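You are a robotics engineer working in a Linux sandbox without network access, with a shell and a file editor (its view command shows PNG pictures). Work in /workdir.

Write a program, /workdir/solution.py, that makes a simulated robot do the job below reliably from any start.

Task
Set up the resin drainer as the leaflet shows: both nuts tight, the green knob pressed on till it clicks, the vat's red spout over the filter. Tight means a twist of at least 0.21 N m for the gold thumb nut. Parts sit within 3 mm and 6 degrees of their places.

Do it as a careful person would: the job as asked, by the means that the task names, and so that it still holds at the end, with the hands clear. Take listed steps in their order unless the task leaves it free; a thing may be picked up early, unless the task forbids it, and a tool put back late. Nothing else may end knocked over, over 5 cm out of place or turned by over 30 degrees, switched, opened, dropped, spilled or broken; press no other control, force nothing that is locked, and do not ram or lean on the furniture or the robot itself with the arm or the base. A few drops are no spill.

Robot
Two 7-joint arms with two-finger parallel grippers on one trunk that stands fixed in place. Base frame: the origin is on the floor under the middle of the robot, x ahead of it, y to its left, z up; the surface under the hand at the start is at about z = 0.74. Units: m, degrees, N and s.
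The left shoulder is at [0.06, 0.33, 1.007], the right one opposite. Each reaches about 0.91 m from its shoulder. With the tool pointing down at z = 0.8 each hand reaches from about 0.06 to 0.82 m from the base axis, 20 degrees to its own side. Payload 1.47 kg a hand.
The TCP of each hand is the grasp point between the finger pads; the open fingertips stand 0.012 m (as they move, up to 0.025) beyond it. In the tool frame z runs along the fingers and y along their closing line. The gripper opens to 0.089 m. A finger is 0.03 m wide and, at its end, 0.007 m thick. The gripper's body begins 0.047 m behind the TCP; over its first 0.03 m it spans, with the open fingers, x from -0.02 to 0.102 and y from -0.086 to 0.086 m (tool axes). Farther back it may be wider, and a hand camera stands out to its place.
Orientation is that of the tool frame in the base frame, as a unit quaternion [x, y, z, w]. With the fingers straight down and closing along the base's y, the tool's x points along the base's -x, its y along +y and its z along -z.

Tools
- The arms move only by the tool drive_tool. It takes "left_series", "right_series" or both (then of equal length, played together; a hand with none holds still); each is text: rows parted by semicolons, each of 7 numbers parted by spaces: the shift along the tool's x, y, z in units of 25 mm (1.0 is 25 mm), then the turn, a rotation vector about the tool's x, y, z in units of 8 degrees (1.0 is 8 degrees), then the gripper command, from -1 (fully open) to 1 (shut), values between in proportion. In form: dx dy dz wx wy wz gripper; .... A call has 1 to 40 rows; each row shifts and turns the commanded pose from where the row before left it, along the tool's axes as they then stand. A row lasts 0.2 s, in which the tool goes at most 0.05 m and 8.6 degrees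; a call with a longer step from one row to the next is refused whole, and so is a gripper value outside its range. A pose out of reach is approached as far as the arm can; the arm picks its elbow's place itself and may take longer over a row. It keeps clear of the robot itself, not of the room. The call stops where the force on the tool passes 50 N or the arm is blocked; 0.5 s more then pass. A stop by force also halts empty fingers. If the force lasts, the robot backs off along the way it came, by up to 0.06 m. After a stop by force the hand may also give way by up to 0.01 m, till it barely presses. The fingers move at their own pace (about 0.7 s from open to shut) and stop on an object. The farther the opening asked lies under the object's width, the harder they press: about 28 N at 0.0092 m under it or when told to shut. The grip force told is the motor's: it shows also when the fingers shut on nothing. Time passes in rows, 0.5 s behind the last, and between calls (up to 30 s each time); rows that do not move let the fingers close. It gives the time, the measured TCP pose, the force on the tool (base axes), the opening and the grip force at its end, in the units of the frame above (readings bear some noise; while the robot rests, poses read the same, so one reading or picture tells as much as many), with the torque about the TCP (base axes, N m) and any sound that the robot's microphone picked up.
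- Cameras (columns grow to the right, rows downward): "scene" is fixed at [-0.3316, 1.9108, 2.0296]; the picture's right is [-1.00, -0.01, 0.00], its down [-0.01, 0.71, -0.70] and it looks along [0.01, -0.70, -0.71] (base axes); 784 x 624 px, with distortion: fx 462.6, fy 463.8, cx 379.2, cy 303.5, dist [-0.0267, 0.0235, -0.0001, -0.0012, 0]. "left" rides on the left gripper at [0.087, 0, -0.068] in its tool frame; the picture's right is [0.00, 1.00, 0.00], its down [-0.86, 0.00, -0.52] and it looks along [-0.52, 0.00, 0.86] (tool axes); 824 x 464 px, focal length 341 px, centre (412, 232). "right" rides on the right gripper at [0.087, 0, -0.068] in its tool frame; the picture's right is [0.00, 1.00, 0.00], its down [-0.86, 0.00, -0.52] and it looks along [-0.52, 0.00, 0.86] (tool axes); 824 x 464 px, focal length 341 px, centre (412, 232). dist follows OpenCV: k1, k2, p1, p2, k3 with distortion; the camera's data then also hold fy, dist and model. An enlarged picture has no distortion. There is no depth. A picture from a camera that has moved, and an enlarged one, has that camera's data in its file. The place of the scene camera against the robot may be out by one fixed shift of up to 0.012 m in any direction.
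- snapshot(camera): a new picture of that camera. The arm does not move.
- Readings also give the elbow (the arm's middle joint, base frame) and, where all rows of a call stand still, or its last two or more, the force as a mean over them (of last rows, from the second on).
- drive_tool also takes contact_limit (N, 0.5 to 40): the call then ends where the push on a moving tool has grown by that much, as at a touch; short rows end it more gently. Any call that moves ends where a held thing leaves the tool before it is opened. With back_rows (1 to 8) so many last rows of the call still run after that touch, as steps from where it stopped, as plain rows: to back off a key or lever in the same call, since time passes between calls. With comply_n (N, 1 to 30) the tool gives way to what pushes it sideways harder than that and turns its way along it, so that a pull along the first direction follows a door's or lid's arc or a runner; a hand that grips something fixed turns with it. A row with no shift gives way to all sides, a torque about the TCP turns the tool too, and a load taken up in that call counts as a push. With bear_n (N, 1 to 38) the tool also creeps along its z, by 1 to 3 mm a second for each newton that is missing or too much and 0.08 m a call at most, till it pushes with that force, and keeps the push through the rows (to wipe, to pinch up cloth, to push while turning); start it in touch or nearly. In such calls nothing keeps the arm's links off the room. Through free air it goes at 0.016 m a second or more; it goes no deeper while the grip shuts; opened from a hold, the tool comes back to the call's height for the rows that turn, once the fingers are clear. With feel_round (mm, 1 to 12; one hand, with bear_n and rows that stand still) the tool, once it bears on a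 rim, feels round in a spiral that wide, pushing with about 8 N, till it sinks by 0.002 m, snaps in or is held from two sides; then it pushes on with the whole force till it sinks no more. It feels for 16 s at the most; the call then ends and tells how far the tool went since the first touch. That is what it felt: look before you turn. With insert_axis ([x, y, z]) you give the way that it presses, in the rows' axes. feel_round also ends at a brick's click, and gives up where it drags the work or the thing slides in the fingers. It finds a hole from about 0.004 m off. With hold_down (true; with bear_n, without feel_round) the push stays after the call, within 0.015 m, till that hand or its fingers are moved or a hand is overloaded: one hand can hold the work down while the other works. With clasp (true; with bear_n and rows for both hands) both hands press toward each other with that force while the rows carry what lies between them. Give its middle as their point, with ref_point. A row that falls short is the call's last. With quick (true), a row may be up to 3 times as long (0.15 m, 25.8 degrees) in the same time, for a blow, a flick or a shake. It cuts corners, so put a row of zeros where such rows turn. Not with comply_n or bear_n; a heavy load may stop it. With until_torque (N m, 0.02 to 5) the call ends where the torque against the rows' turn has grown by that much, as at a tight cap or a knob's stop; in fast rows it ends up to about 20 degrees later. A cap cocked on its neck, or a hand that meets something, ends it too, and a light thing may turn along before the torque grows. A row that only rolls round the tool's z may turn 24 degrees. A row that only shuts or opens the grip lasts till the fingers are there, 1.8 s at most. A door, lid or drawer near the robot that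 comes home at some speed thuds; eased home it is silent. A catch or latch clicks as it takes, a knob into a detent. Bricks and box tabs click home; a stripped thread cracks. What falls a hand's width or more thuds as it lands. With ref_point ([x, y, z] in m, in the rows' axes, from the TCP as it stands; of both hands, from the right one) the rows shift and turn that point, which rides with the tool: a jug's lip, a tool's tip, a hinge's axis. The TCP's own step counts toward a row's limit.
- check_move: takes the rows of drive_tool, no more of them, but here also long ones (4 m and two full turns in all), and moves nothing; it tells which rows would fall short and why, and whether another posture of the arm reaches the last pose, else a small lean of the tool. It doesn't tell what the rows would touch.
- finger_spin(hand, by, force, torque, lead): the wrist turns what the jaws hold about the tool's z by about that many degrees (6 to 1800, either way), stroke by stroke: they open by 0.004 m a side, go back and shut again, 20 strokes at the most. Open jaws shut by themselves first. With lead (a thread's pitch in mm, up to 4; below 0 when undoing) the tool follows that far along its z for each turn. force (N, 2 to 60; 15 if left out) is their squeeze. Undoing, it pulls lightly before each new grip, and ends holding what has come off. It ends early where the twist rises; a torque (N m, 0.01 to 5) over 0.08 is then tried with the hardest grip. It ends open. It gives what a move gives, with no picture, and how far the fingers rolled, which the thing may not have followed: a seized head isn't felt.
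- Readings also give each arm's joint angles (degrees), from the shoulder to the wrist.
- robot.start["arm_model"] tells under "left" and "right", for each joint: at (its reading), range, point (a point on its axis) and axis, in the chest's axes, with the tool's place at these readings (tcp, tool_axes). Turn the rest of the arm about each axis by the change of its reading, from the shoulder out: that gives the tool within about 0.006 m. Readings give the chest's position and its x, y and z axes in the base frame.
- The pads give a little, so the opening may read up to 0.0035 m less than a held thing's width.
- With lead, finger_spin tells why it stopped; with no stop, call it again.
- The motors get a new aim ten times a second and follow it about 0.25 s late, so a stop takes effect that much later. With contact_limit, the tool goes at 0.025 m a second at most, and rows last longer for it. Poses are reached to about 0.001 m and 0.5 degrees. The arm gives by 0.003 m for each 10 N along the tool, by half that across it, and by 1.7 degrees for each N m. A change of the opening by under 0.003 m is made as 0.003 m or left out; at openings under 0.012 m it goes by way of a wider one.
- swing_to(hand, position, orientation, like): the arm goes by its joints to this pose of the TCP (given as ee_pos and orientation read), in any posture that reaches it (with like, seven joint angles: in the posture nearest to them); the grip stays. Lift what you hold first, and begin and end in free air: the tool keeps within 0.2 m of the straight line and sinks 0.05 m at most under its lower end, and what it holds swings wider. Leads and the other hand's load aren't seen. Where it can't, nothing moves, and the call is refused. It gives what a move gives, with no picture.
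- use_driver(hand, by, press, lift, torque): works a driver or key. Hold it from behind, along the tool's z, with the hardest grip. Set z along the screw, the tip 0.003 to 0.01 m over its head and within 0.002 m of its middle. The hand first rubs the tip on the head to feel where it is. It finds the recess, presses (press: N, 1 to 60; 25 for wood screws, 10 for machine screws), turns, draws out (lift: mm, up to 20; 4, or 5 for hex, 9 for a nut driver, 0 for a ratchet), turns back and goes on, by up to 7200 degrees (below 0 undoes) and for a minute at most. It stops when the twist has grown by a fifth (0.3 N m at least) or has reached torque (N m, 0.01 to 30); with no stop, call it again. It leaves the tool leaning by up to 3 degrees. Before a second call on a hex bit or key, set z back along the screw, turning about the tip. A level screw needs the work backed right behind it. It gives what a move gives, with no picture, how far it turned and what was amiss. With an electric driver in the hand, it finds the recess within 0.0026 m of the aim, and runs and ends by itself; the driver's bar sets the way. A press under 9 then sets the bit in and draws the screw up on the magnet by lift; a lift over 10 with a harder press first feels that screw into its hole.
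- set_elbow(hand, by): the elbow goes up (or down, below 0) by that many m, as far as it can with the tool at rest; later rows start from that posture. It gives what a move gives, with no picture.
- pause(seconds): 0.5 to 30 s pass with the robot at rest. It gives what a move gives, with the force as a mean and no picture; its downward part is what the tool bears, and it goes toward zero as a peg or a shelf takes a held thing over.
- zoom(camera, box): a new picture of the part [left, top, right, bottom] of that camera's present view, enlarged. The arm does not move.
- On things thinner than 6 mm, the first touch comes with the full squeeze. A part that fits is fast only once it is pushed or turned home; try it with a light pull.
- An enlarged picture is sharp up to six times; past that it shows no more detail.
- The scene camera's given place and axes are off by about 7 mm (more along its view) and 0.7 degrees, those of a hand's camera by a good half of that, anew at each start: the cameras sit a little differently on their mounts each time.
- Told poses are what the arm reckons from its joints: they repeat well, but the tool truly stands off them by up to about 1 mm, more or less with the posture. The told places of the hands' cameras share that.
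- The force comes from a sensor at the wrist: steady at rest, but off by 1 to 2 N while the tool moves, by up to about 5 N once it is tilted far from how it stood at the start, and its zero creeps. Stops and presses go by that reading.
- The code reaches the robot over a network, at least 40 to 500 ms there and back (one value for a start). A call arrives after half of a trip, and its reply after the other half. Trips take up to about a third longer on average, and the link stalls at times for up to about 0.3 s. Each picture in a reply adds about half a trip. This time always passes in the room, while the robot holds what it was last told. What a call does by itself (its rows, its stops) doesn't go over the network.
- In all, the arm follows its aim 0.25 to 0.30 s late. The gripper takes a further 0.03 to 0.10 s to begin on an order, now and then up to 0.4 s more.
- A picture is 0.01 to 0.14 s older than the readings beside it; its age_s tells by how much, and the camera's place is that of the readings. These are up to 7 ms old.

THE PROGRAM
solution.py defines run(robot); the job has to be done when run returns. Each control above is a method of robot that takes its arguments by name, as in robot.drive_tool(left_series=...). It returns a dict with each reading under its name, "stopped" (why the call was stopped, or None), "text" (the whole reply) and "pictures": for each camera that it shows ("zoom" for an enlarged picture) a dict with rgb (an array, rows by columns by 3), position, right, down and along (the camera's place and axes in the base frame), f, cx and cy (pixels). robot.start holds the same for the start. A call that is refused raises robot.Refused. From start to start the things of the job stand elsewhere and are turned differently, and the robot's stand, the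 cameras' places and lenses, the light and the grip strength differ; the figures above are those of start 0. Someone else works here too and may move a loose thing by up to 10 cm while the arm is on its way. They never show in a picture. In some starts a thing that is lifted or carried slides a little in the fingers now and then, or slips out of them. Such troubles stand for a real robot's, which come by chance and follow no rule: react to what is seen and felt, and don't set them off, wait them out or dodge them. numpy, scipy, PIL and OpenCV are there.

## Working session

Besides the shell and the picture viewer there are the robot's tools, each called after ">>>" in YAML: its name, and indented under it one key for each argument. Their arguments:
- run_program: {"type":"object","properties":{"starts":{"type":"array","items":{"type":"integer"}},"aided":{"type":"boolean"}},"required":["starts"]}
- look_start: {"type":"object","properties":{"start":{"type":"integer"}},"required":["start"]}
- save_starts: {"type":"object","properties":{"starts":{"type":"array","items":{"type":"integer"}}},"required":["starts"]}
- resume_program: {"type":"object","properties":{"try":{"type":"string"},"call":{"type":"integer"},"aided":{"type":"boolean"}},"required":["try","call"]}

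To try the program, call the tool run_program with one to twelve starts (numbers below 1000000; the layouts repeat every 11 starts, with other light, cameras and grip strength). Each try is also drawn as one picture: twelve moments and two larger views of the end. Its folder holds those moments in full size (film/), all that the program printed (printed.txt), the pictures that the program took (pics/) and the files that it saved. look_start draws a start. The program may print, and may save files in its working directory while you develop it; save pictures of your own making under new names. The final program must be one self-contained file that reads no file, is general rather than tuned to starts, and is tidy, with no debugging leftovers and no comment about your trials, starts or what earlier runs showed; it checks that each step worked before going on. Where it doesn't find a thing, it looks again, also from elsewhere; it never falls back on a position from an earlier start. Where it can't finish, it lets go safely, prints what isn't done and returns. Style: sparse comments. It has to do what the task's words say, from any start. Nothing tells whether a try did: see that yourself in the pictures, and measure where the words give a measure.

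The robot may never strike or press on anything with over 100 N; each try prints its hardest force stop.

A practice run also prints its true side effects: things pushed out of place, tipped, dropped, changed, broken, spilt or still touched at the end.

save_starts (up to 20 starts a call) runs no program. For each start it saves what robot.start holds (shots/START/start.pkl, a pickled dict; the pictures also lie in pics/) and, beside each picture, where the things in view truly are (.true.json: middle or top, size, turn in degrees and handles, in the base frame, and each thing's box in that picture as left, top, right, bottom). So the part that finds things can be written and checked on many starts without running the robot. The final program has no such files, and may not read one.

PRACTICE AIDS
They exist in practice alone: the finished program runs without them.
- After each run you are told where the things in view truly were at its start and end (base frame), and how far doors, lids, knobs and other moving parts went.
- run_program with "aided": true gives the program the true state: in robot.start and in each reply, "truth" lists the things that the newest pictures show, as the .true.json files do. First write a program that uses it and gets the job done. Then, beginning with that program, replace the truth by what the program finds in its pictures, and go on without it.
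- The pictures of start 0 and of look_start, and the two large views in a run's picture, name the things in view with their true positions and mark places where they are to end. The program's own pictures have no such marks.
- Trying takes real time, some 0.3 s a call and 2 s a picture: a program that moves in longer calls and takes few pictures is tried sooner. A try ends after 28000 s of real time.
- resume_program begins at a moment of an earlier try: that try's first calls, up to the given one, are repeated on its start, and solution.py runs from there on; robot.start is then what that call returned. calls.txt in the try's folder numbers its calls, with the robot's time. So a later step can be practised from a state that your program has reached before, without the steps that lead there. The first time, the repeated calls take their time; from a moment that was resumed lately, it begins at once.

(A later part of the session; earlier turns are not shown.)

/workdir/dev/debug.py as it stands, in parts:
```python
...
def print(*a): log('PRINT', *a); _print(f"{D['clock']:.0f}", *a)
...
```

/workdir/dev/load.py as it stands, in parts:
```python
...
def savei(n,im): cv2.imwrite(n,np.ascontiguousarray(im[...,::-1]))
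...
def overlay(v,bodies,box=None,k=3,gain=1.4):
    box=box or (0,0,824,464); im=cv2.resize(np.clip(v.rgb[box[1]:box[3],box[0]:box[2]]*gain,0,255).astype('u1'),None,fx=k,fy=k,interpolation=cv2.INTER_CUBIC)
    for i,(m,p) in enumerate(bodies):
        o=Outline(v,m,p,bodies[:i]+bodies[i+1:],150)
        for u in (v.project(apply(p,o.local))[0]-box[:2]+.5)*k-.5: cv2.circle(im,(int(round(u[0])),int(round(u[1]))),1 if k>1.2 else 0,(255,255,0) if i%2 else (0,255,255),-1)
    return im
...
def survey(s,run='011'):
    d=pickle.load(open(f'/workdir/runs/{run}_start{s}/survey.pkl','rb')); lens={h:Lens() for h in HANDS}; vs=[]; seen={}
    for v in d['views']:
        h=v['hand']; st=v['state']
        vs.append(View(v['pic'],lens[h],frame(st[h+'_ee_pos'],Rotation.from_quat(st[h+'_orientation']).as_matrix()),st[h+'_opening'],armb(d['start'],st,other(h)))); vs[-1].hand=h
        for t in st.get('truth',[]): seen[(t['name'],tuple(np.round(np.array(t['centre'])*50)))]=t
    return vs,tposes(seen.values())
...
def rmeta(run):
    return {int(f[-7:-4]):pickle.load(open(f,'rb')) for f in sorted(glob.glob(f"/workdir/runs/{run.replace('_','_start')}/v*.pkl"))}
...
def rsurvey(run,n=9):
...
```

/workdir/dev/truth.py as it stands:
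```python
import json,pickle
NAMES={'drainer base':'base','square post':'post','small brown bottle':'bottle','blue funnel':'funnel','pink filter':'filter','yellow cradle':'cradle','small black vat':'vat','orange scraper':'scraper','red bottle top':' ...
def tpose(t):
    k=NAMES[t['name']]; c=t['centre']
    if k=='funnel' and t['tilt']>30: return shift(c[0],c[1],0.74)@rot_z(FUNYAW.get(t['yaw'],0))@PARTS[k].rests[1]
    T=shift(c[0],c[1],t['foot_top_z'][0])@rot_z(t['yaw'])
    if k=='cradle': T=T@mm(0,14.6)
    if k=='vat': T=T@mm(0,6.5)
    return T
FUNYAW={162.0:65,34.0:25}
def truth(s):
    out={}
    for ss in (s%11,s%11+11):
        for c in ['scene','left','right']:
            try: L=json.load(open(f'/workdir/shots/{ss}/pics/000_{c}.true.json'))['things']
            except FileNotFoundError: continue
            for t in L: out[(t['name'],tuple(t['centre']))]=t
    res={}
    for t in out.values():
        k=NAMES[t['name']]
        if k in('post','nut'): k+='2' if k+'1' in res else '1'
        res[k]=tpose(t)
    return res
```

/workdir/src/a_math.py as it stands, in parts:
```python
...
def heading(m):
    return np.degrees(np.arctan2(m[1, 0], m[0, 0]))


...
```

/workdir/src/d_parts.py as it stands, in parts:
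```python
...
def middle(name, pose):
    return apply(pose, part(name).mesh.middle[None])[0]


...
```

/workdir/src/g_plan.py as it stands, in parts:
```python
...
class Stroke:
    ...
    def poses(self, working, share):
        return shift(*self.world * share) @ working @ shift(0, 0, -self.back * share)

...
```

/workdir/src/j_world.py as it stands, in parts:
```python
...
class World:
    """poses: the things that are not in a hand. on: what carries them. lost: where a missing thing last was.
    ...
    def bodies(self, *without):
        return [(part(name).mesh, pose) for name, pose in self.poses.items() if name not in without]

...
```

```bash
cd /workdir && python3 dev/lg.py 031_59 0 21 -f | cut -c1-220; grep -a "< survey" runs/031_start59/log.txt | cut -c1-400; ls runs/031_start59/pics | head -14; cat dev/mont.py; cat dev/load.py; cat dev/t_find.py
```

```text
 20.3 < find leaflet 0.70 [ 0.86 -0.23 0.87] on None [0.7]
 20.3 < find cradle 0.56 [ 0.43 -0.16 0.77] on None [0.56] T[-0.3 2.9 0.1] yaw 1.8
 20.3 < find base 0.78 [0.55 0.09 0.76] on None [0.78] T[-1.5 -0.2 -0.2] yaw -1.2
 20.3 < find block 0.83 [0.63 0.36 0.76] on None [0.83] T[ 1.9 -0.2 0. ] yaw -0.7
 20.3 < find vat 0.50 [ 0.69 -0.25 0.75] on None [0.5 0.39] T[-8.6 -2.4 -0.1] yaw -1.3
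 20.3 < find leaflet 0.60 [ 0.99 -0.28 0.87] on None [0.6]
 20.3 < find cradle 0.75 [ 0.43 -0.17 0.77] on None [0.75] T[-0.1 -0.1 0.1] yaw -0.2
 20.3 < find base 0.79 [0.55 0.09 0.76] on None [0.79] T[ 0.7 -1.3 -0.2] yaw -0.5 [2s]
 20.3 < find block 0.92 [0.63 0.36 0.76] on None [0.92] T[ 1.5 -0.7 0. ] yaw -0.2
 20.3 < find vat 0.00
 20.3 < find post1 1.10 [0.67 0.45 0.84] on block [1.1] T[ 1.3 -0.9 0.5] tilt 0.3/0 yaw 0.5
 20.3 < find post2 1.03 [0.68 0.39 0.84] on block [1.1] T[ 1.6 -1. 0.5] tilt 0.4/0 yaw -0.2
 20.3 < find scraper 0.74 [0.6 0.27 0.81] on block [0.74 0 0] T[ 1.4 -1.4 -0.1] tilt 2.2/2 yaw 0.6
 20.3 < find funnel 0.65 [0.84 0.4 0.77] on None [0.65 0.37 0.26 0.48] T[ 3.6 -1.1 0.5] [3s]
 20.3 < find knob 0.78 [0.81 0.24 0.75] on None [0.78 0.71 0.53] T[ 1.3 -2. 0.3]
 20.3 < find cap 0.83 [0.75 0.49 0.75] on None [0.83 0.53 0.72] T[ 2.2 -0.6 0.1]
 20.3 < find filter 0.87 [0.48 0.29 0.76] on None [0.87] T[ 0.8 -0.7 0.1]
 20.3 < find spindle 0.87 [0.98 0.73 0.81] on None [0.87] T[308.9 791.5 -0.5]
 20.3 < find roll 1.19 [0.49 0.49 0.8 ] on None [1.19] T[ 1.8 -0.4 0. ]
 20.3 < find bottle 0.78 [0.92 0.24 0.79] on None [0.78 0.51] T[ 1.8 -2.3 0. ]
 20.3 < find nut1 0.00
 20.3 < find nut2 0.00
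 20.3 > search ==== nut1
  20.3  < survey (['nut1', 'nut2', 'vat'], [[-6.1, 2.4, -2.0, -0.0, -0.2, -0.4], [2.4, 1.6, 4.8, 0.5, 0.1, 0.1]], array([ 0.2 , -0.56]), array([1.01, 0.89])) [29s]
000_left.json
000_left.png
000_right.json
000_right.png
000_scene.json
000_scene.png
002_left.json
002_left.png
004_right.json
004_right.png
007_right.json
007_right.png
009_right.json
009_right.png
import sys
from PIL import Image, ImageDraw
def mont(files,out,cols=3,w=550,crop=None):
    ims=[]
    for f in files:
        im=Image.open(f).convert('RGB')
        if crop: im=im.crop(crop)
        im=im.resize((w,int(im.size[1]*w/im.size[0])),Image.LANCZOS)
        ImageDraw.Draw(im).text((3,3),f.split('/')[-1][:-4],fill=(255,255,0)); ims.append(im)
    h=max(i.size[1] for i in ims)
    m=Image.new('RGB',(w*cols,h*((len(ims)+cols-1)//cols)))
    for i,im in enumerate(ims): m.paste(im,(w*(i%cols),h*(i//cols)))
    m.save(out)
if __name__=='__main__':
    crop=None; a=sys.argv[1:]
    if a[0]=='sq': crop=(180,0,644,464); a=a[1:]
    mont(a[2:],'/tmp/m.png',int(a[0]),int(a[1]),crop)
import glob,sys,pickle,time
for _f in sorted(glob.glob('/workdir/src/[a-y]_*.py')): exec(compile(open(_f).read(),_f,'exec'))
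np.set_printoptions(precision=3,suppress=True,linewidth=170)
def savei(n,im): cv2.imwrite(n,np.ascontiguousarray(im[...,::-1]))
def start(s): return pickle.load(open(f'/workdir/shots/{s}/start.pkl','rb'))
exec(open('/workdir/dev/truth.py').read())
L0={h:Lens() for h in HANDS}
def lview(f,lens=None):
    d=pickle.load(open(f,'rb')); t=d['told']
    if lens is None:
        lens=Lens(); lens.mount=d['mount']; lens.green=d.get('green',np.log(np.array([95,125,100.])).astype('f4'))
    v=View(dict(rgb=d['rgb'],position=t[:3,3],right=t[:3,0],down=t[:3,1],along=t[:3,2],f=d['f'],cx=d['centre'][0]+.5,cy=d['centre'][1]+.5),lens,d['tool'],d['opening'],d.get('arm',np.zeros((0,4)))); v.hand=d['hand']; v.opening=d['opening']
    return v
def overlay(v,bodies,box=None,k=3,gain=1.4):
    box=box or (0,0,824,464); im=cv2.resize(np.clip(v.rgb[box[1]:box[3],box[0]:box[2]]*gain,0,255).astype('u1'),None,fx=k,fy=k,interpolation=cv2.INTER_CUBIC)
    for i,(m,p) in enumerate(bodies):
        o=Outline(v,m,p,bodies[:i]+bodies[i+1:],150)
        for u in (v.project(apply(p,o.local))[0]-box[:2]+.5)*k-.5: cv2.circle(im,(int(round(u[0])),int(round(u[1]))),1 if k>1.2 else 0,(255,255,0) if i%2 else (0,255,255),-1)
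    return im
def tposes(L):
    res={}
    for t in L:
        k=NAMES[t['name']]
        if k in('post','nut'): k+='2' if k+'1' in res else '1'
        res[k]=tpose(t)
    return res
def survey(s,run='011'):
    d=pickle.load(open(f'/workdir/runs/{run}_start{s}/survey.pkl','rb')); lens={h:Lens() for h in HANDS}; vs=[]; seen={}
    for v in d['views']:
        h=v['hand']; st=v['state']
        vs.append(View(v['pic'],lens[h],frame(st[h+'_ee_pos'],Rotation.from_quat(st[h+'_orientation']).as_matrix()),st[h+'_opening'],armb(d['start'],st,other(h)))); vs[-1].hand=h
        for t in st.get('truth',[]): seen[(t['name'],tuple(np.round(np.array(t['centre'])*50)))]=t
    return vs,tposes(seen.values())
CC=dict(bench=(0,90,0),blue=(0,0,255),lime=(120,255,0),pink=(255,100,255),red=(255,0,0),orange=(255,128,0),yellow=(255,255,0),wood=(170,120,70),grey=(128,128,128))
def classes(v):
    im=sum(v.colour([n])[...,None]*np.array(c) for n,c in CC.items())
    k=v.colour(['black'])[...,None]; w=v.colour(['white'])[...,None]
    return (im*(1-k)*(1-w)+255*w).astype('u1')

def armb(s0,st,h):
    chest=frame(s0["chest position"], np.array(s0["chest axes"]).T); links=Chain(s0['arm_model'][h],chest).links(st[h+'_joint angles'])
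    return np.concatenate([arm_balls(links),carried(links[3],gripper_balls(WIDEST))])

def rview(run,k):
    """view k of a run like '013_4'; .d holds the state after it was used"""
    folder=f"/workdir/runs/{run.replace('_','_start')}"; f=glob.glob(f'{folder}/v{k:03d}.pkl')
    if not f: return None
    d=pickle.load(open(f[0],'rb')); t=d['told']
    allp=sorted((x for x in glob.glob(f"{folder}/pics/*.png") if 'scene' not in x),key=lambda x:(int(x.split('/')[-1].split('_')[0]),x)); g=[allp[k-1]]
    assert np.abs(np.array(json.load(open(g[0][:-3]+'json'))['position'])-t[:3,3]).max()<5e-4,(run,k)
    lens=Lens(); lens.mount=d['mount']; lens.green=d['green']
    v=View(dict(rgb=cv2.imread(g[0])[...,::-1].copy(),position=t[:3,3],right=t[:3,0],down=t[:3,1],along=t[:3,2],f=d['f'],cx=d['centre'][0]+.5,cy=d['centre'][1]+.5),lens,d['tool'],d['opening'],d['arm'])
    v.hand,v.opening,v.d,v.k,v.run=d['hand'],d['opening'],d,k,run; v.zoomed=d['f']>360
    return v
def rmeta(run):
    return {int(f[-7:-4]):pickle.load(open(f,'rb')) for f in sorted(glob.glob(f"/workdir/runs/{run.replace('_','_start')}/v*.pkl"))}
def true_of(d,name,near):
    ts=[t for t in d['truth'] if NAMES.get(t['name'])==kind(name)]
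    return min(ts,key=lambda t:np.linalg.norm(np.array(t['centre'])-near)) if ts else None
def rsurvey(run,n=9):
    folder=f"/workdir/runs/{run.replace('_','_start')}"; lens={h:Lens() for h in HANDS}; vs=[]
    allp=sorted((x for x in glob.glob(f"{folder}/pics/*.png") if 'scene' not in x),key=lambda x:(int(x.split('/')[-1].split('_')[0]),x))
    M=rmeta(run); n=min(M)-1
    mount={d['hand']:inverse(d['tool'])@d['told'] for d in M.values()}
    for f in allp[:n]:
        j=json.load(open(f[:-3]+'json')); h=f.split('_')[-1][:-4]; pic=dict(j,rgb=cv2.imread(f)[...,::-1].copy())
        cam=frame(j['position'],np.column_stack([j['right'],j['down'],j['along']])); tool=cam@inverse(mount[h]); tool[:3,:3]=Rotation.from_matrix(tool[:3,:3]).as_matrix()
        v=View(pic,lens[h],tool,WIDEST,np.zeros((0,4))); v.hand=h; vs.append(v)
    return vs
# t_find.py RUNS [names] [-v]: replay the three-view searches of runs
exec(open('/workdir/dev/load.py').read())
import re
np.set_printoptions(precision=1)
JD=[]; _j=World.judge; _g=World.guesses
def guesses(self,*a):
    JD.clear()
    for c,h,g in _g(self,*a): JD.append(0); yield c,h,g
def judge(self,g,v):
    r=_j(self,g,v)
    if JD: JD[-1]=max(JD[-1],round(float(r),2))
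    return r
World.guesses,World.judge=guesses,judge
def cases(run):
    """(name, view ids, near or None) for each search's first three views, and the close views if they follow"""
    folder=f"/workdir/runs/{run.replace('_','_start')}"; M=rmeta(run); ids=sorted(int(f.split('/v')[-1][:3]) for f in glob.glob(folder+'/v*_search.jpg'))
    n=0; out=[]; name=None; seen={}
    for l in open(folder+'/log.txt'):
        m=re.search(r'#(\d+)',l)
        if m: n=int(m[1])
        m=re.search(r'> search ==== (\w+)',l)
        if m: name,n0=m[1],n
        elif name and '< find' in l:
            vs=[k for k in ids if n0<M[k]['call']<=n+1]; n0=n+1
            if vs: out.append((name,vs))
        elif re.search(r'> (install|screw|press|finish|put_away|insert)',l): name=None
    return M,out
def world_of(d,name):
    w=World(); w.poses={k:v for k,v in d['poses'].items() if k!=name}; w.placed=set(d['placed'])-{name}; w.on=dict(d['on']); w.low,w.high=d['low'],d['high']; return w
def truth_of(M,vs,name,w):
    ts=[t for k in vs for t in M[k]['truth'] if NAMES.get(t['name'])==kind(name)]
    ts=[t for t in ts if not any(kind(n)==kind(name) and np.linalg.norm(middle(n,p)-t['centre'])<0.012 for n,p in w.poses.items())]
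    return ts[-1] if ts else None
if __name__=='__main__':
    only=[a for a in sys.argv[1:] if a[0].isalpha()]; most=int(([a[2:] for a in sys.argv if a[:2]=='-n'] or [4])[0])
    for run in [a for a in sys.argv[1:] if a[0].isdigit()]:
        M,cs=cases(run); count={}
        for name,vs in cs:
            if only and kind(name) not in only: continue
            d=M[vs[0]]; w=world_of(d,name); t=truth_of(M,vs,name,w); key=(name,t and tuple(np.round(t['centre'],2))); count[key]=count.get(key,0)+1
            if count[key]>most: continue
            views=[rview(run,k) for k in vs]; near=None
            if len(vs)<=3:
                A=sum(np.eye(3)-np.outer(v.camera[:3,2],v.camera[:3,2]) for v in views); near=np.linalg.lstsq(A,sum((np.eye(3)-np.outer(v.camera[:3,2],v.camera[:3,2]))@v.camera[:3,3] for v in views),rcond=None)[0]
            w.lost[name]=shift(0.1,0.8,0.74); t0=time.process_time(); s=w.find(name,views,near,0.3,True)
            e=(middle(name,w.poses[name])-t['centre'])*1000 if t and s else None
            bad=(t is not None and (e is None or np.abs(e).max()>3.5 or min(abs(lean(w.poses[name])-t['tilt']),abs(180-lean(w.poses[name])-t['tilt'])+999*(name!='roll'))>5 or s<0.8)) or (t is None and s>0.6)
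            if bad or '-v' in sys.argv: print('BAD' if bad else '   ',run,name,f'v{vs[0]}+{len(vs)}',f'{s:.2f}',w.on.get(name) or '','ASKEW'*bool(w.askew.get(name)),JD,e if t else 'unseen',t and s and f"tilt {lean(w.poses[name]):.0f}/{t['tilt']}",f'{time.process_time()-t0:.0f}s',flush=True)
            count['n']=count.get('n',0)+1
        print(run,count.get('n'),'cases')
```

```bash
cd /workdir && python3 dev/mont.py 3 1800 $(ls runs/031_start59/pics/*.png | head -12 | tail -12) 
```

```text
(no output)
```

```bash
cd /workdir && python3 dev/mont.py 3 620 $(ls runs/031_start59/pics/*.png | grep -v scene | head -9)
```

```text
(no output)
```

View /tmp/m.png

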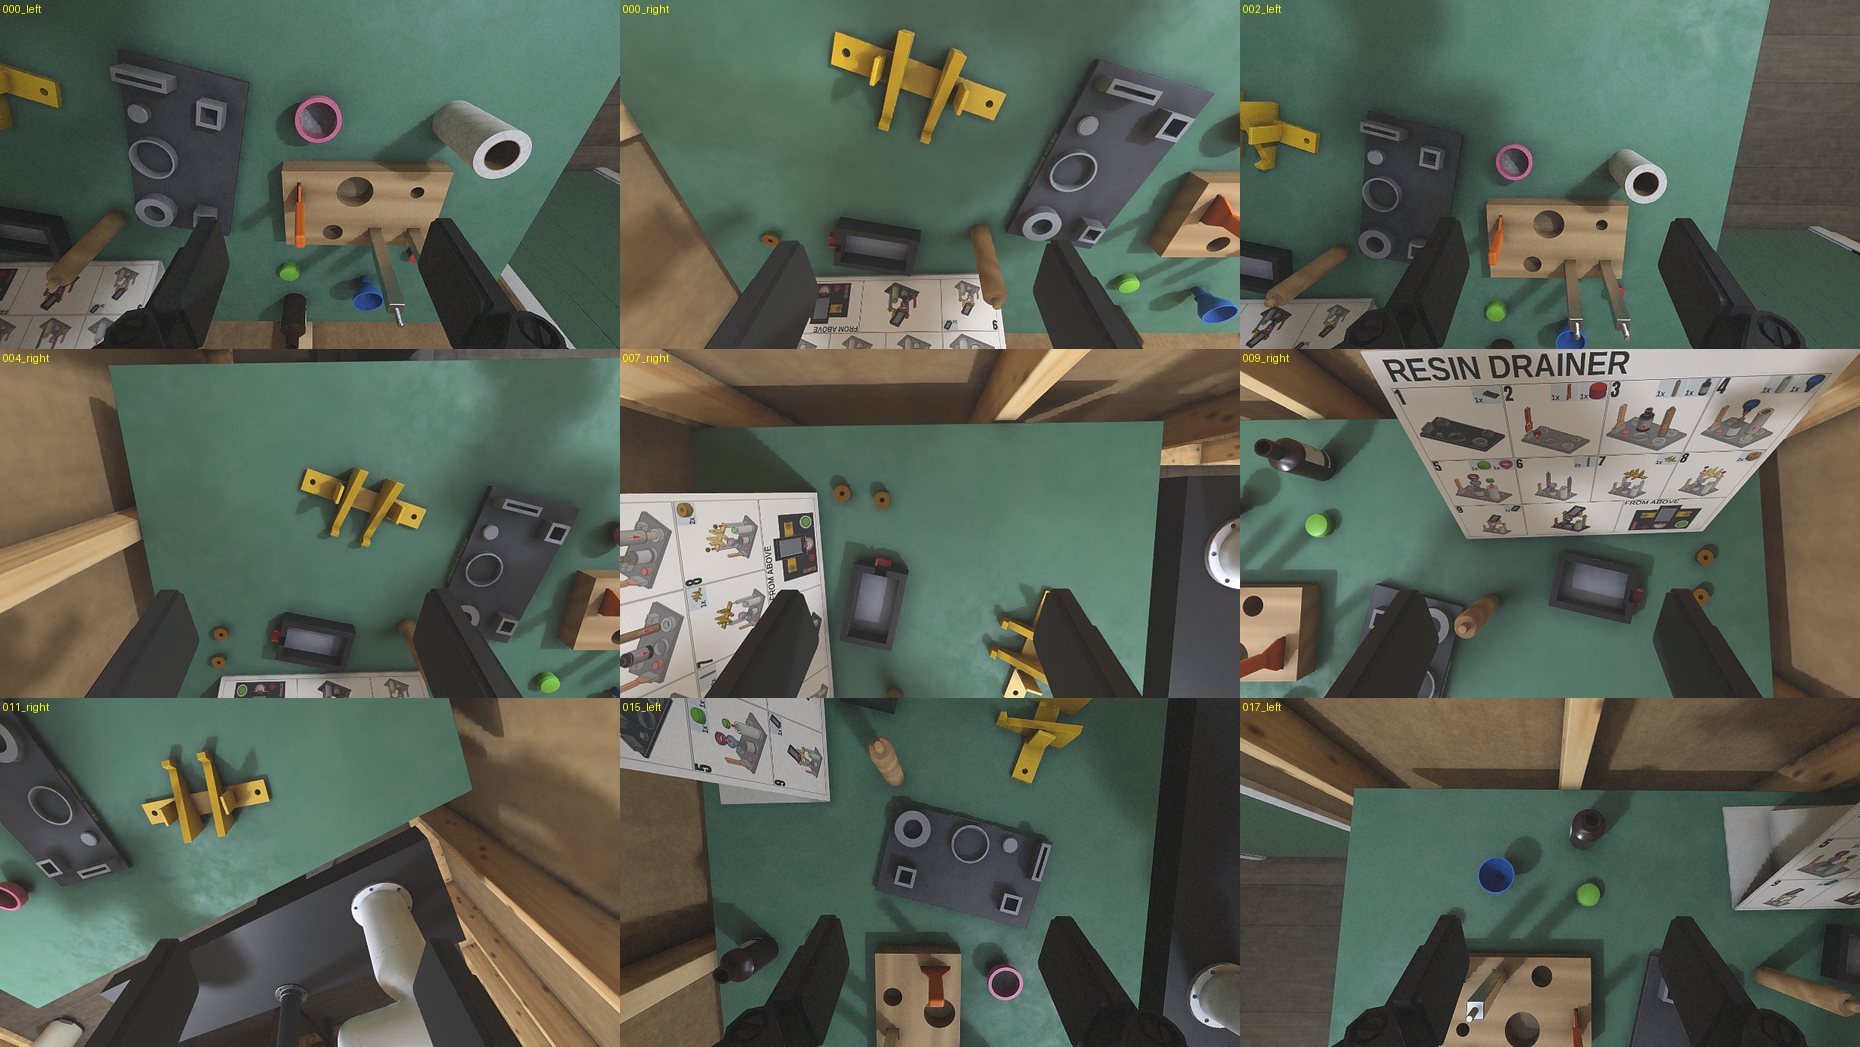

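```bash
cd /workdir && cat src/e_view.py; sed -n 1,250p src/i_fit.py
```

```text
# ---------------------------------------------------------------- pictures and edge fitting

# Each colour is a stretch in (log R/G, log B/G), counted from the bench's green.
HUES = {"bench": ((-0.08, -0.04), (0.05, 0.04)), "blue": ((0.08, 0.38), (-0.2, 0.9)),
        "lime": ((-0.05, -0.38), (-0.12, -0.9)), "pink": ((0.58, 0.24), (0.95, 0.38)),
        "red": ((0.88, 0.11), (1.5, 0.05)), "orange": ((0.8, -0.1), (0.95, -0.7)),
        "yellow": ((0.5, -0.4), (0.48, -1.2)), "wood": ((0.44, -0.07), (0.58, -0.2)),
        "grey": ((0.26, 0.2), (0.4, 0.08)), "cream": ((0.33, 0.04), (0.38, -0.04))}


def hue_table():
    grid = np.stack(np.meshgrid(*[np.arange(-100, 100) / 50] * 2, indexing="ij"), -1)
    likeness = {}
    for name, ends in HUES.items():
        a, b = np.array(ends)
        share = np.clip((grid - a) @ (b - a) / ((b - a) ** 2).sum(), 0, 1)[..., None]
        likeness[name] = np.exp(-np.linalg.norm(grid - a - share * (b - a), axis=-1) / 0.03)
    total = sum(likeness.values())
    return {name: (value / total).astype(np.float32).ravel() for name, value in likeness.items()}


HUE_TABLE = hue_table()


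class Lens:
    """What is learnt about a hand camera: how it truly sits, and how it renders the bench."""

    def __init__(self):
        self.mount, self.green = np.eye(4), None


class View:
    """One picture of a hand camera."""

    def __init__(self, picture, lens, tool, opening, arm):
        self.lens, self.tool, self.arm = lens, tool, arm
        self.told = frame(picture["position"], Rotation.from_matrix(np.column_stack(
            [picture["right"], picture["down"], picture["along"]])).as_matrix())
        self.f, self.centre = picture["f"], np.array([picture["cx"], picture["cy"]]) - 0.5
        self.picture, self.rgb = picture, picture["rgb"]
        self.size = np.array(self.rgb.shape[1::-1])
        smooth = cv2.GaussianBlur(self.rgb.astype(np.float32), (0, 0), 0.8)
        tone = np.sqrt(smooth + 8.0)
        self.tone = 2.0 * tone - 1.3 * tone.mean(2, keepdims=True)
        self.screens = [(finger_mesh(opening, 1.5), tool)]
        logs = np.log(cv2.GaussianBlur(smooth, (0, 0), 0.8) + 6.0)
        if lens.green is None:
            uv = self.project(np.mgrid[0.25:1:40j, -0.45:0.45:40j, BENCH:BENCH:1j].reshape(3, -1).T)[0]
            seen = logs[tuple(uv[self.inside(uv)].astype(int).T[::-1])]
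            greenness = seen[:, 1] - seen[:, 0]
            lens.green = np.median(seen[greenness > np.percentile(greenness, 50)], axis=0)
        logs -= lens.green
        cell = np.clip((logs[..., ::2] - logs[..., 1:2]) * 50 + 100.5, 0, 199).astype(np.uint16)
        self.hue, self.light = cell[..., 0] * 200 + cell[..., 1], logs[..., 1].astype(np.float16)

    @property
    def camera(self):
        return self.told @ self.lens.mount

    def colour(self, names, where=...):
        """How much each pixel looks like one of the colours."""
        hue, light = self.hue[where], self.light[where].astype(np.float32)
        likeness = [HUE_TABLE[name][hue] for name in names if name in HUES]
        if "black" in names:
            likeness.append(np.clip((-0.55 - light) / 0.2, 0, 1) * (1 - HUE_TABLE["bench"][hue]))
        if "white" in names:
            likeness.append(np.clip((light + 0.25) / 0.2, 0, 1) * HUE_TABLE["grey"][hue] + HUE_TABLE["cream"][hue])
        return np.minimum(sum(likeness), 1)

    def project(self, points):
        camera = self.camera
        local = (points - camera[:3, 3]) @ camera[:3, :3]
        return self.f * local[..., :2] / np.maximum(local[..., 2:], 1e-3) + self.centre, local[..., 2]

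    def inside(self, uv, border=0):
        return ((uv >= border) & (uv <= self.size - 1 - border)).all(-1)

    def faces(self, mesh, pose):
        uv, depth = self.project(apply(pose, mesh.points))
        return (depth > 0.03).any() and (uv.max(0) > 0).all() and (uv.min(0) < self.size).all()

    def eye(self, pose):
        return (inverse(pose) @ self.camera)[:3, 3]

    def shaded(self, points, balls):
        """Which points (rows) lie behind which balls (columns)."""
        eye = self.camera[:3, 3]
        rays, centres = points - eye, balls[:, :3] - eye
        along = unit(rays) @ centres.T
        return (((centres ** 2).sum(1) - along ** 2 < balls[:, 3] ** 2) & (along > -balls[:, 3])
                & (along - balls[:, 3] < np.linalg.norm(rays, axis=1)[:, None]))

    def hidden(self, points, bodies):
        """Which points lie behind the robot or one of the (mesh, pose) bodies."""
        uv, depth = self.project(points)
        out, bodies = self.shaded(points, self.arm).any(1), self.screens + bodies
        bounds = np.array([[*apply(pose, mesh.middle[None])[0], mesh.radius] for mesh, pose in bodies])
        for k in np.flatnonzero(self.shaded(points, bounds).any(0)):
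            mesh, pose = bodies[k]
            t, z = self.project(apply(pose, mesh.facing(self.eye(pose))[0]))
            t, z = t[z.min(1) > 0.005], z[z.min(1) > 0.005]
            if not len(t):
                continue
            near = np.flatnonzero(~out & ((uv >= t.min((0, 1))) & (uv <= t.max((0, 1)))).all(1))
            corners = np.concatenate([t, np.ones((len(t), 3, 1))], 2)
            flat = np.abs(np.linalg.det(corners)) < 1e-3
            if not len(near) or flat.all():
                continue
            weights = np.linalg.inv(corners[~flat]).transpose(2, 1, 0).astype(np.float32)
            w = np.column_stack([uv[near], np.ones(len(near))]).astype(np.float32) @ weights
            i, j = np.nonzero(w.min(0) >= 0)
            nearness = (w[:, i, j].T / z[~flat][j]).sum(1)
            out[near[i[nearness * (depth[near[i]] - 0.002) > 1]]] = True
        return out

    def cover(self, bodies, balls=()):
        """A mask of the bodies and balls, a little wide."""
        mask = np.zeros(self.hue.shape, np.uint8)
        for mesh, pose in bodies:
            t, z = self.project(apply(pose, mesh.facing(self.eye(pose))[0]))
            for corners in t[z.min(1) > 0.005].round().astype(np.int32):
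                cv2.fillConvexPoly(mask, corners, 1)
        for ball in balls:
            uv, depth = self.project(ball[:3])
            if depth > ball[3]:
                cv2.circle(mask, (int(uv[0]), int(uv[1])), int(1.2 * self.f * ball[3] / depth), 1, -1)
        return cv2.dilate(mask, np.ones((7, 7), np.uint8)).astype(np.float32)

    def plan(self, image, z, corner, cell, shape):
        """The image as it lies on the level z: rows along x, columns along y."""
        camera = self.camera
        lens = np.array([[self.f, 0, self.centre[0]], [0, self.f, self.centre[1]], [0, 0, 1]])
        warp = lens @ camera[:3, :3].T @ np.column_stack([Y * cell, X * cell, [*corner, z] - camera[:3, 3]])
        ahead = warp[2, 0] * np.arange(shape[1]) + warp[2, 1] * np.arange(shape[0])[:, None] + warp[2, 2] > 0.03
        flat = cv2.warpPerspective(image, warp, shape[::-1], flags=cv2.INTER_LINEAR | cv2.WARP_INVERSE_MAP)
        return flat * ahead[..., None]

    @staticmethod
    def sample(image, uv):
        uv = uv.astype(np.float32)
        return cv2.remap(image, uv[..., 0], uv[..., 1], cv2.INTER_LINEAR, borderMode=cv2.BORDER_REPLICATE)


class Outline:
    """Points on the edges that a body shows in a view, and the contrast met across each.

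    With colours, an edge counts only if one of them lies beside it."""

    def __init__(self, view, mesh, pose, others, count=900, colours=()):
        self.view, self.colours = view, colours
        shown = mesh.facing(view.eye(pose))[1]
        uv, depth = view.project(apply(pose, mesh.edges[shown]))
        length = np.linalg.norm(uv[:, 1] - uv[:, 0], axis=1) * (depth.min(1) > 0.03)
        total = np.concatenate([[0], np.cumsum(length)])
        marks = np.arange(1.0, total[-1], max(3.0, total[-1] / 8000))
        k = np.searchsorted(total, marks) - 1
        share = ((marks - total[k]) / length[k])[:, None]
        local = mesh.edges[shown[k], 0] * (1 - share) + mesh.edges[shown[k], 1] * share
        world = apply(pose, local)
        keep = np.flatnonzero(view.inside(view.project(world)[0], 4))
        keep = keep[::len(keep) // count + 1]
        keep = keep[~view.hidden(world[keep], [(mesh, pose), *others])]
        self.local, self.along = local[keep], unit(uv[k[keep], 1] - uv[k[keep], 0])
        self.across = self.along[:, ::-1] * [1, -1]

    def scan(self, pose, reach):
        """Read the contrast up to reach (m) to both sides of the edges at this pose."""
        view, camera = self.view, self.view.camera
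        self.world = apply(pose, self.local)
        uv, depth = view.project(self.world)
        self.scale = view.f / np.maximum(depth, 0.03)
        self.pixels = int(np.clip(reach * np.median(self.scale), 3, 70))
        steps = np.arange(-self.pixels - 1, self.pixels + 2)[:, None]
        line = uv[:, None] + steps * self.across[:, None]
        profile = sum(view.sample(view.tone, line + s * self.along[:, None]) for s in (-1.5, 0, 1.5)) / 3
        self.contrast = np.linalg.norm(profile[:, 2:] - profile[:, :-2], axis=2) * view.inside(line[:, 1:-1], 1)
        if self.colours and len(line):
            where = np.clip(line[:, 1:-1] + 0.5, 0, view.size - 1).astype(int)
            own = cv2.dilate(view.colour(self.colours, (where[..., 1], where[..., 0])), np.ones((1, 5), np.uint8))
            self.contrast *= np.clip(1 + own - np.median(own.max(1)), 0.02, 1)
        tilt = -(self.across * (uv - view.centre)).sum(1) / view.f
        self.slope = np.column_stack([self.across, tilt]) @ camera[:3, :3].T * self.scale[:, None]

    def jacobian(self, origin):
        """Pixels across each edge per shift and turn of the body about origin."""
        return np.hstack([self.slope, np.cross(self.world - origin, self.slope)])

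    def merit(self):
        """How much of an edge there is at each offset."""
        c = self.contrast
        ridge = c - 0.7 * cv2.blur(c, (9, 1))
        return np.sqrt(np.clip(ridge / 1.2, 0, 1)).astype(np.float32)

    def nearest(self):
        """Offset (pixels) of the best edge near each point, and a weight for it."""
        c, rows = self.contrast, np.arange(len(self.contrast))
        offsets = np.arange(1, c.shape[1] - 1) - self.pixels
        peak = (c[:, 1:-1] >= c[:, :-2]) & (c[:, 1:-1] > c[:, 2:])
        score = peak * np.sqrt(c[:, 1:-1]) * np.exp(-(offsets / self.pixels) ** 2)
        k = score.argmax(1)
        a, b, d = c[rows, k], c[rows, k + 1], c[rows, k + 2]
        found = offsets[k] + np.clip(0.5 * (a - d) / np.minimum(a - 2 * b + d, -1e-6), -0.5, 0.5)
        return found, np.clip((b - 0.2) / 0.5, 0, 1) * peak[rows, k]


# ---------------------------------------------------------------- fitting shapes to pictures

UNITS = np.array([0.001] * 3 + [np.pi / 180] * 3)


class Guess:
    """A thing's pose and its slack: mm along, then degrees about, the axes of a frame."""

    def __init__(self, name, pose, slack, about=None, mesh=None):
        self.name, self.part, self.pose, self.mesh = name, part(name), pose, mesh or part(name).mesh
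        about = shift(*pose[:3, 3]) if about is None else about
        self.origin, self.moved = about[:3, 3].copy(), np.zeros(6)
        self.basis = np.kron(np.eye(2), about[:3, :3]) * slack * UNITS
        if self.part.round:
            axis = pose[:3, 2]
            if np.linalg.norm(np.cross(axis, self.origin - pose[:3, 3])) < 0.005:
                self.basis[3:] -= np.outer(axis, axis) @ self.basis[3:]
        self.outlines = []

    def nudge(self, step):
        move = self.basis @ step
        self.pose = shift(*self.origin) @ twist(move) @ shift(*-self.origin) @ self.pose
        self.origin, self.moved = self.origin + move[:3], self.moved + step

    def trace(self, views, others):
        mesh, colours = self.mesh, self.part.colours * (self.name in BRIGHT)
        outlines = (Outline(view, mesh, self.pose, others, colours=colours) for view in views if view.faces(mesh, self.pose))
        self.outlines = [outline for outline in outlines if len(outline.local) >= 8]

    def search(self):
        """Try a grid over the three freedoms that show most, and go to where the edges lie best."""
        if not self.outlines:
            return
        lever = np.hstack([np.ones(3), np.full(3, 0.7 * self.mesh.radius)])
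        for outline in self.outlines:
            outline.scan(self.pose, 3 * np.linalg.norm(self.basis * lever[:, None], 2))
        slopes = [outline.jacobian(self.origin) @ self.basis for outline in self.outlines]
        stacked = np.concatenate(slopes)
        gains, ways = np.linalg.svd(stacked / np.sqrt(len(stacked)), full_matrices=False)[1:]
        pitch = max(1.0, (np.prod(np.maximum(5 * gains[:3], 1.5)) / 6000) ** (1 / 3))
        ticks = [np.arange(-int(2.5 * gain / pitch), int(2.5 * gain / pitch) + 1) * pitch / max(gain, 1e-6)
                 for gain in gains[:3]]
        steps = np.stack(np.meshgrid(*ticks), -1).reshape(-1, 3) @ ways[:3]
        total, skip = np.zeros(len(steps)), len(stacked) // 900 + 1
        for outline, slope in zip(self.outlines, slopes):
            merit = cv2.GaussianBlur(outline.merit()[::skip], (9, 1), 0.6 * pitch)
            at = np.clip(steps @ slope[::skip].T + outline.pixels + 0.5, 0, 2 * outline.pixels).astype(np.int32)
            total += merit[np.arange(len(merit)), at].sum(1)
        self.nudge(steps[(total * skip / len(stacked) - 0.004 * ((steps + self.moved) ** 2).sum(1)).argmax()])

    def edges(self):
        """For each outline point: how far off the nearest edge lies (1 is the tolerance), and its weight."""
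        found = [np.zeros((2, 0))]
        for outline in self.outlines:
            outline.scan(self.pose, 0.002)
            offset, weight = outline.nearest()
            found.append([np.abs(offset) / (1.0 + 0.0006 * outline.scale), weight])
        return np.hstack(found)

    def support(self):
        """The share of the visible outline that lies on edges."""
        off, weight = self.edges()
        return weight[off < 1].sum() / max(len(off), 1)

    def evidence(self, known=None):
        """Outline points that lie on edges, less those that don't. Edges in the mask known belong to other things."""
        off, weight = self.edges()
        merits = weight * np.exp(-1.5 * off ** 2) - 0.4
        if known is not None and self.outlines:
            uv = np.concatenate([outline.view.project(outline.world)[0] for outline in self.outlines])
            merits = np.where(View.sample(known, uv[None])[0] > 0, np.minimum(merits, 0), merits)
        return merits.sum()


def settle(guesses, reaches, lenses=()):
    """Least squares on the edges, for the guesses and for the mounts of the lenses."""
    mount_slack = np.array([4, 4, 4, 0.5, 0.5, 0.5]) * UNITS
    size = 6 * (len(guesses) + len(lenses))
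    for reach in reaches:
        rows, offsets, weights, noises = [np.zeros((0, size))], [[]], [[]], [[]]
        for k, guess in enumerate(guesses):
            for outline in guess.outlines:
                outline.scan(guess.pose, reach)
                offset, weight = outline.nearest()
                row = np.zeros((len(offset), size // 6, 6))
                row[:, k] = outline.jacobian(guess.origin) @ guess.basis
                if outline.view.lens in lenses:
                    camera = outline.view.camera
                    row[:, len(guesses) + lenses.index(outline.view.lens)] = (
                        -outline.jacobian(camera[:3, 3]) @ np.kron(np.eye(2), camera[:3, :3]) * mount_slack)
                rows.append(row.reshape(-1, size))
                offsets.append(offset)
                weights.append(weight * min(0.5, np.sqrt(12 / len(offset))))
                noises.append(np.hypot(0.4, max(0.0003, reach / 8) * outline.scale))
        rows, offsets, weights, noises = (np.concatenate(v) for v in (rows, offsets, weights, noises))
        rows, offsets = rows / noises[:, None], offsets / noises
        moved = np.concatenate([guess.moved for guess in guesses] + [
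            np.concatenate([lens.mount[:3, 3], turn_between(np.eye(4), lens.mount)]) / mount_slack for lens in lenses])
        step = np.zeros(size)
        for _ in range(4):
            weighted = rows.T * (weights / (1 + (offsets - rows @ step) ** 2 / 3) ** 1.5)
            step = np.linalg.solve(weighted @ rows + np.eye(size), weighted @ offsets - moved)
        for k, guess in enumerate(guesses):
            guess.nudge(step[6 * k:6 * k + 6])
        for lens, change in zip(lenses, step.reshape(-1, 6)[len(guesses):]):
            lens.mount = lens.mount @ twist(change * mount_slack)


def fit(guess, views, others, first=0.002):
    guess.trace(views, others)
    guess.search()
    guess.trace(views, others)
    settle([guess], (first, 0.002, 0.0015))
    return guess


def edge_mask(view, bodies):
    """Where the picture has the edges of the (mesh, pose) bodies."""
    mask = np.zeros(view.hue.shape, np.uint8)
    for mesh, pose in bodies:
        if view.faces(mesh, pose):
            uv, depth = view.project(apply(pose, Outline(view, mesh, pose, bodies, 2000).local))
            for point, radius in zip(uv.round().astype(int), 2 + 0.001 * view.f / depth):
                cv2.circle(mask, point.tolist(), round(radius), 1, -1)
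    return mask


def tint(name, pose, views, others):
    """Of the thing's visible surface: the shares in its own colours and in the bench's, and its size in points."""
    thing, own, bench = part(name), [[]], [[]]
    for view in views:
        points = apply(pose, thing.skin[((view.eye(pose) - thing.skin) * thing.facing).sum(1) > 0.3 * np.linalg.norm(view.eye(pose))])
        uv, depth = view.project(points)
        uv = uv[view.inside(uv, 1) & (depth > 0.03) & ~view.hidden(points, others)]
        where = tuple(uv.round().astype(int).T[::-1])
        own.append(view.colour(thing.colours, where))
        bench.append(view.colour(("bench",), where))
    own, bench = np.concatenate(own), np.concatenate(bench)
    return (own.mean(), bench.mean(), len(own)) if len(own) else (0.0, 0.0, 0)


def spout_shows(pose, views, others):
    """Whether there is red where the vat, lying so, has its spout: from 0 to 1."""
    points = apply(pose, SPOUT + np.mgrid[-0.009:0.009:5j, -0.003:0.003:3j, 0:0:1j].reshape(3, -1).T)
    red = [0.0]
    for view in views:
        uv = view.project(points)[0]
        uv = uv[view.inside(uv, 1) & ~view.hidden(points, others + [(PARTS["vat"].mesh, pose)])]
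        if len(uv) > 5:
            red.append(view.colour(("red", "pink", "orange"), tuple(uv.round().astype(int).T[::-1])).mean())
    return min(1.0, 2 * max(red))


# ---------------------------------------------------------------- finding things by their colour

CORNER, CELL, CELLS = np.array([0.1, -0.9]), 0.005, (210, 360)


class Ballot:
    """The pictures' votes on where in space a colour is, known things left out. For a shiny thing edges vote, too."""

    def __init__(self, views, colours, known, shiny=False):
        self.views, self.sheets = views, []
        for view in views:
            valid = 1 - view.cover(view.screens, view.arm)
            for name, pose in known.items():
                if view.faces(part(name).mesh, pose):
                    cover = view.cover([(part(name).mesh, pose)])
                    valid *= 1 - cover * (1 if name == "leaflet" else view.colour(part(name).colours))
            vote = 0.65 * view.colour(colours) + 0.35 * (1 - view.colour(("bench",))) * (colours != ("bench",))
            if shiny:
                steep = np.linalg.norm(cv2.morphologyEx(view.tone, cv2.MORPH_GRADIENT, np.ones((3, 3), np.uint8)), axis=2)
                vote = np.maximum(vote, cv2.GaussianBlur(np.clip(steep / 0.7 - 0.6, 0, 1), (0, 0), 3))
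            self.sheets.append(np.dstack([vote * valid, valid]))

    def level(self, z):
        votes = sum(view.plan(sheet, z, CORNER, CELL, CELLS) for view, sheet in zip(self.views, self.sheets))
        return (votes[..., 0] / (votes[..., 1] + 0.4)).astype(np.float32)

    def candidates(self, name, rest, allowed, count):
        """The places where the thing's shape, resting so, holds most votes: (score, pose)."""
        thing = part(name)
        points = apply(rest, thing.mesh.points)
        low, high, upright = points[:, 2].min(), points[:, 2].max(), abs(rest[2, 2]) > 0.999
        if kind(name) == "post" and upright:
            low = 0.84 * high  # below that its sides mirror the bench
        layers = int(np.clip((high - low) / 0.012, 2, 5))
        heights = low + (np.arange(layers) + 0.5) / layers * (high - low)
        half = int(np.hypot(*points[:, :2].T).max() / CELL) + 5
        grid = np.mgrid[-half:half + 1, -half:half + 1].reshape(2, -1).T * CELL
        solid = Obstacle(thing.solids, rest)
        gaps = np.array([solid.gaps(np.column_stack([grid, np.full(len(grid), z), np.zeros(len(grid))])[:, None])
                         for z in heights]).reshape(layers, 2 * half + 1, -1)
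        body = (gaps < 0.001).astype(np.float32)
        around = cv2.floodFill((gaps.min(0) < 0.004).astype(np.uint8), None, (0, 0), 2)[1] == 2
        halo = around & (gaps.min(0) < 0.018)
        kernels = (body / body.sum() - halo / halo.sum() / layers).astype(np.float32)
        levels = [self.level(BENCH + z) for z in heights]
        yaws = [0] if thing.round and upright else np.arange(0, 360, 7.5 if half > 20 else 15)
        scores = np.array([allowed * sum(
            cv2.filter2D(level, -1, cv2.warpAffine(kernel, cv2.getRotationMatrix2D((half, half), yaw, 1), kernel.shape))
            for level, kernel in zip(levels, kernels)) for yaw in yaws])
        found = []
        for _ in range(count):
            k, i, j = np.unravel_index(scores.argmax(), scores.shape)
            found.append((scores[k, i, j], shift(*CORNER + np.array([i, j]) * CELL, BENCH) @ rot_z(yaws[k]) @ rest))
            near = max(4, half // 3)
            scores[np.abs(wrap(np.array(yaws) - yaws[k])) < 50, max(i - near, 0):i + near, max(j - near, 0):j + near] = 0
        return found

    def tumbles(self, name, cells, count):
        """Poses over the cells, however turned, in which the thing's skin lies on its colour in the pictures."""
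        mesh, rng = part(name).mesh, np.random.default_rng(0)
        maps = [np.log(cv2.GaussianBlur(sheet[..., 0] + 0.18 * (1 - sheet[..., 1]) + 0.1, (0, 0), 1.0) / 0.35)
                for sheet in self.sheets]

        def votes(points, normals=None):
            total = 0.0
            for view, image in zip(self.views, maps):
                uv, depth = view.project(points)
                at = np.clip(uv + 0.5, 0, view.size - 1).astype(int)
                area = 1 if normals is None else np.abs(normals @ unit(points[:, 0] - view.camera[:3, 3])[..., None])[..., 0]
                total = total + area * image[at[..., 1], at[..., 0]] * (view.inside(uv) & (depth > 0.03))
            return total

        grid = np.concatenate([loop(cells, BENCH + z) for z in np.arange(0.005, 0.25, 0.008)])
        odds = votes(grid)
        odds = np.exp(2.5 * np.minimum(odds - np.sort(odds)[-min(60, len(odds))], 0))
        skin, size = part(name).skin[::2] - mesh.middle, 2400
        turns = Rotation.random(size, random_state=0).as_matrix()
        centres = grid[rng.choice(len(grid), size, p=odds / odds.sum())]
        centres = centres - 0.6 * np.einsum("nij,nj->ni", turns, skin[rng.integers(len(skin), size=size)])
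        scores = np.full(size, -np.inf)
        for step in range(70):
            stride = np.exp(rng.uniform(np.log(0.0006), np.log(0.012), (len(scores), 1)))
            turned = Rotation.from_rotvec(rng.normal(size=centres.shape) * 1.5 * stride / mesh.radius).as_matrix() @ turns
            moved = centres + rng.normal(size=centres.shape) * stride
            points = skin @ turned.transpose(0, 2, 1)
            moved[:, 2] = np.maximum(moved[:, 2], BENCH - points[..., 2].min(1))
            new = votes(points + moved[:, None], part(name).facing[::2] @ turned.transpose(0, 2, 1)).mean(1)
            better = new > scores
            turns[better], centres[better], scores[better] = turned[better], moved[better], new[better]
            keep = np.argsort(-scores)[:max(400, int(0.94 * len(scores)))]
            turns, centres, scores = turns[keep], centres[keep], scores[keep]
        found = []
        for centre, turn in zip(centres, turns):
            pose = frame(centre, turn) @ shift(*-mesh.middle)
            if len(found) < count and not any(alike_within(name, pose, known, 0.3 * mesh.radius) for known in found):
                found.append(pose)
        return found
```

```bash
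cd /workdir && grep -n "leaflet" src/*.py | cut -c1-220; cat > /tmp/s59.py <<'E'
exec(open('/workdir/dev/load.py').read())
run=sys.argv[1]
folder=f"/workdir/runs/{run.replace('_','_start')}"
M=rmeta(run); d=M[min(M)]
print({k:(v[:3,3].round(3),round(heading(v),1)) for k,v in d['poses'].items() if k=='leaflet'})
vs=rsurvey(run); print(len(vs))
w=World()
_f=World.find
def find(s,n,v,*a,**k):
    r=_f(s,n,v,*a,**k)
    if n in s.poses: print(n,round(r,2),middle(n,s.poses[n]),round(heading(s.poses[n]),1))
    else: print(n,'none')
    return r
World.find=find
w.survey(vs[:9])
ims=[overlay(v,w.bodies(),k=1)[::1,::1] for v in vs[:9]]
savei('/tmp/m.png',cv2.resize(np.vstack([np.hstack(ims[i:i+3]) for i in (0,3,6)]),None,fx=.75,fy=.75,interpolation=cv2.INTER_AREA))
E
OMP_NUM_THREADS=1 python3 /tmp/s59.py 031_59
```

```text
src/d_parts.py:184:    "leaflet": Part(
src/i_fit.py:169:                    valid *= 1 - cover * (1 if name == "leaflet" else view.colour(part(name).colours))
src/j_world.py:3:SEARCH_ORDER = ("leaflet", "cradle", "base", "block", "vat", "post1", "post2", "scraper", "funnel", "knob", "cap",
src/j_world.py:25:        if "leaflet" not in self.poses:
src/j_world.py:287:                self.find(name, views, enough=0.3 if name == "leaflet" else enough)
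src/l_worker.py:153:            if name not in world.poses or name == "leaflet":
{'leaflet': (array([ 0.961, -0.278,  0.74 ]), np.float64(92.7))}
9
leaflet 0.6 [ 0.858 -0.224  0.871] -89.1
cradle 0.6 [ 0.43  -0.162  0.769] 72.4
base 0.79 [0.549 0.09  0.761] -15.1
block 0.86 [0.63  0.365 0.757] -90.7
vat 0.5 [ 0.69  -0.253  0.754] -14.9
leaflet 0.65 [ 0.864 -0.227  0.871] -87.4
cradle 0.69 [ 0.43  -0.163  0.769] 71.0
base 0.81 [0.551 0.089 0.761] -14.4
block 0.92 [0.629 0.364 0.757] -90.2
vat none
post1 1.1 [0.674 0.454 0.837] -89.6
post2 1.04 [0.675 0.389 0.837] -90.3
scraper 0.72 [0.599 0.266 0.808] -90.0
funnel 0.64 [0.839 0.395 0.767] 0.0
knob 0.77 [0.809 0.238 0.749] 0.0
cap 0.88 [0.754 0.487 0.749] 0.0
filter 0.85 [0.477 0.291 0.759] 0.0
spindle 0.88 [0.979 0.728 0.811] 0.0
roll 1.19 [0.489 0.485 0.795] 0.0
bottle 0.78 [0.918 0.245 0.79 ] 0.0
nut1 none
nut2 none
```

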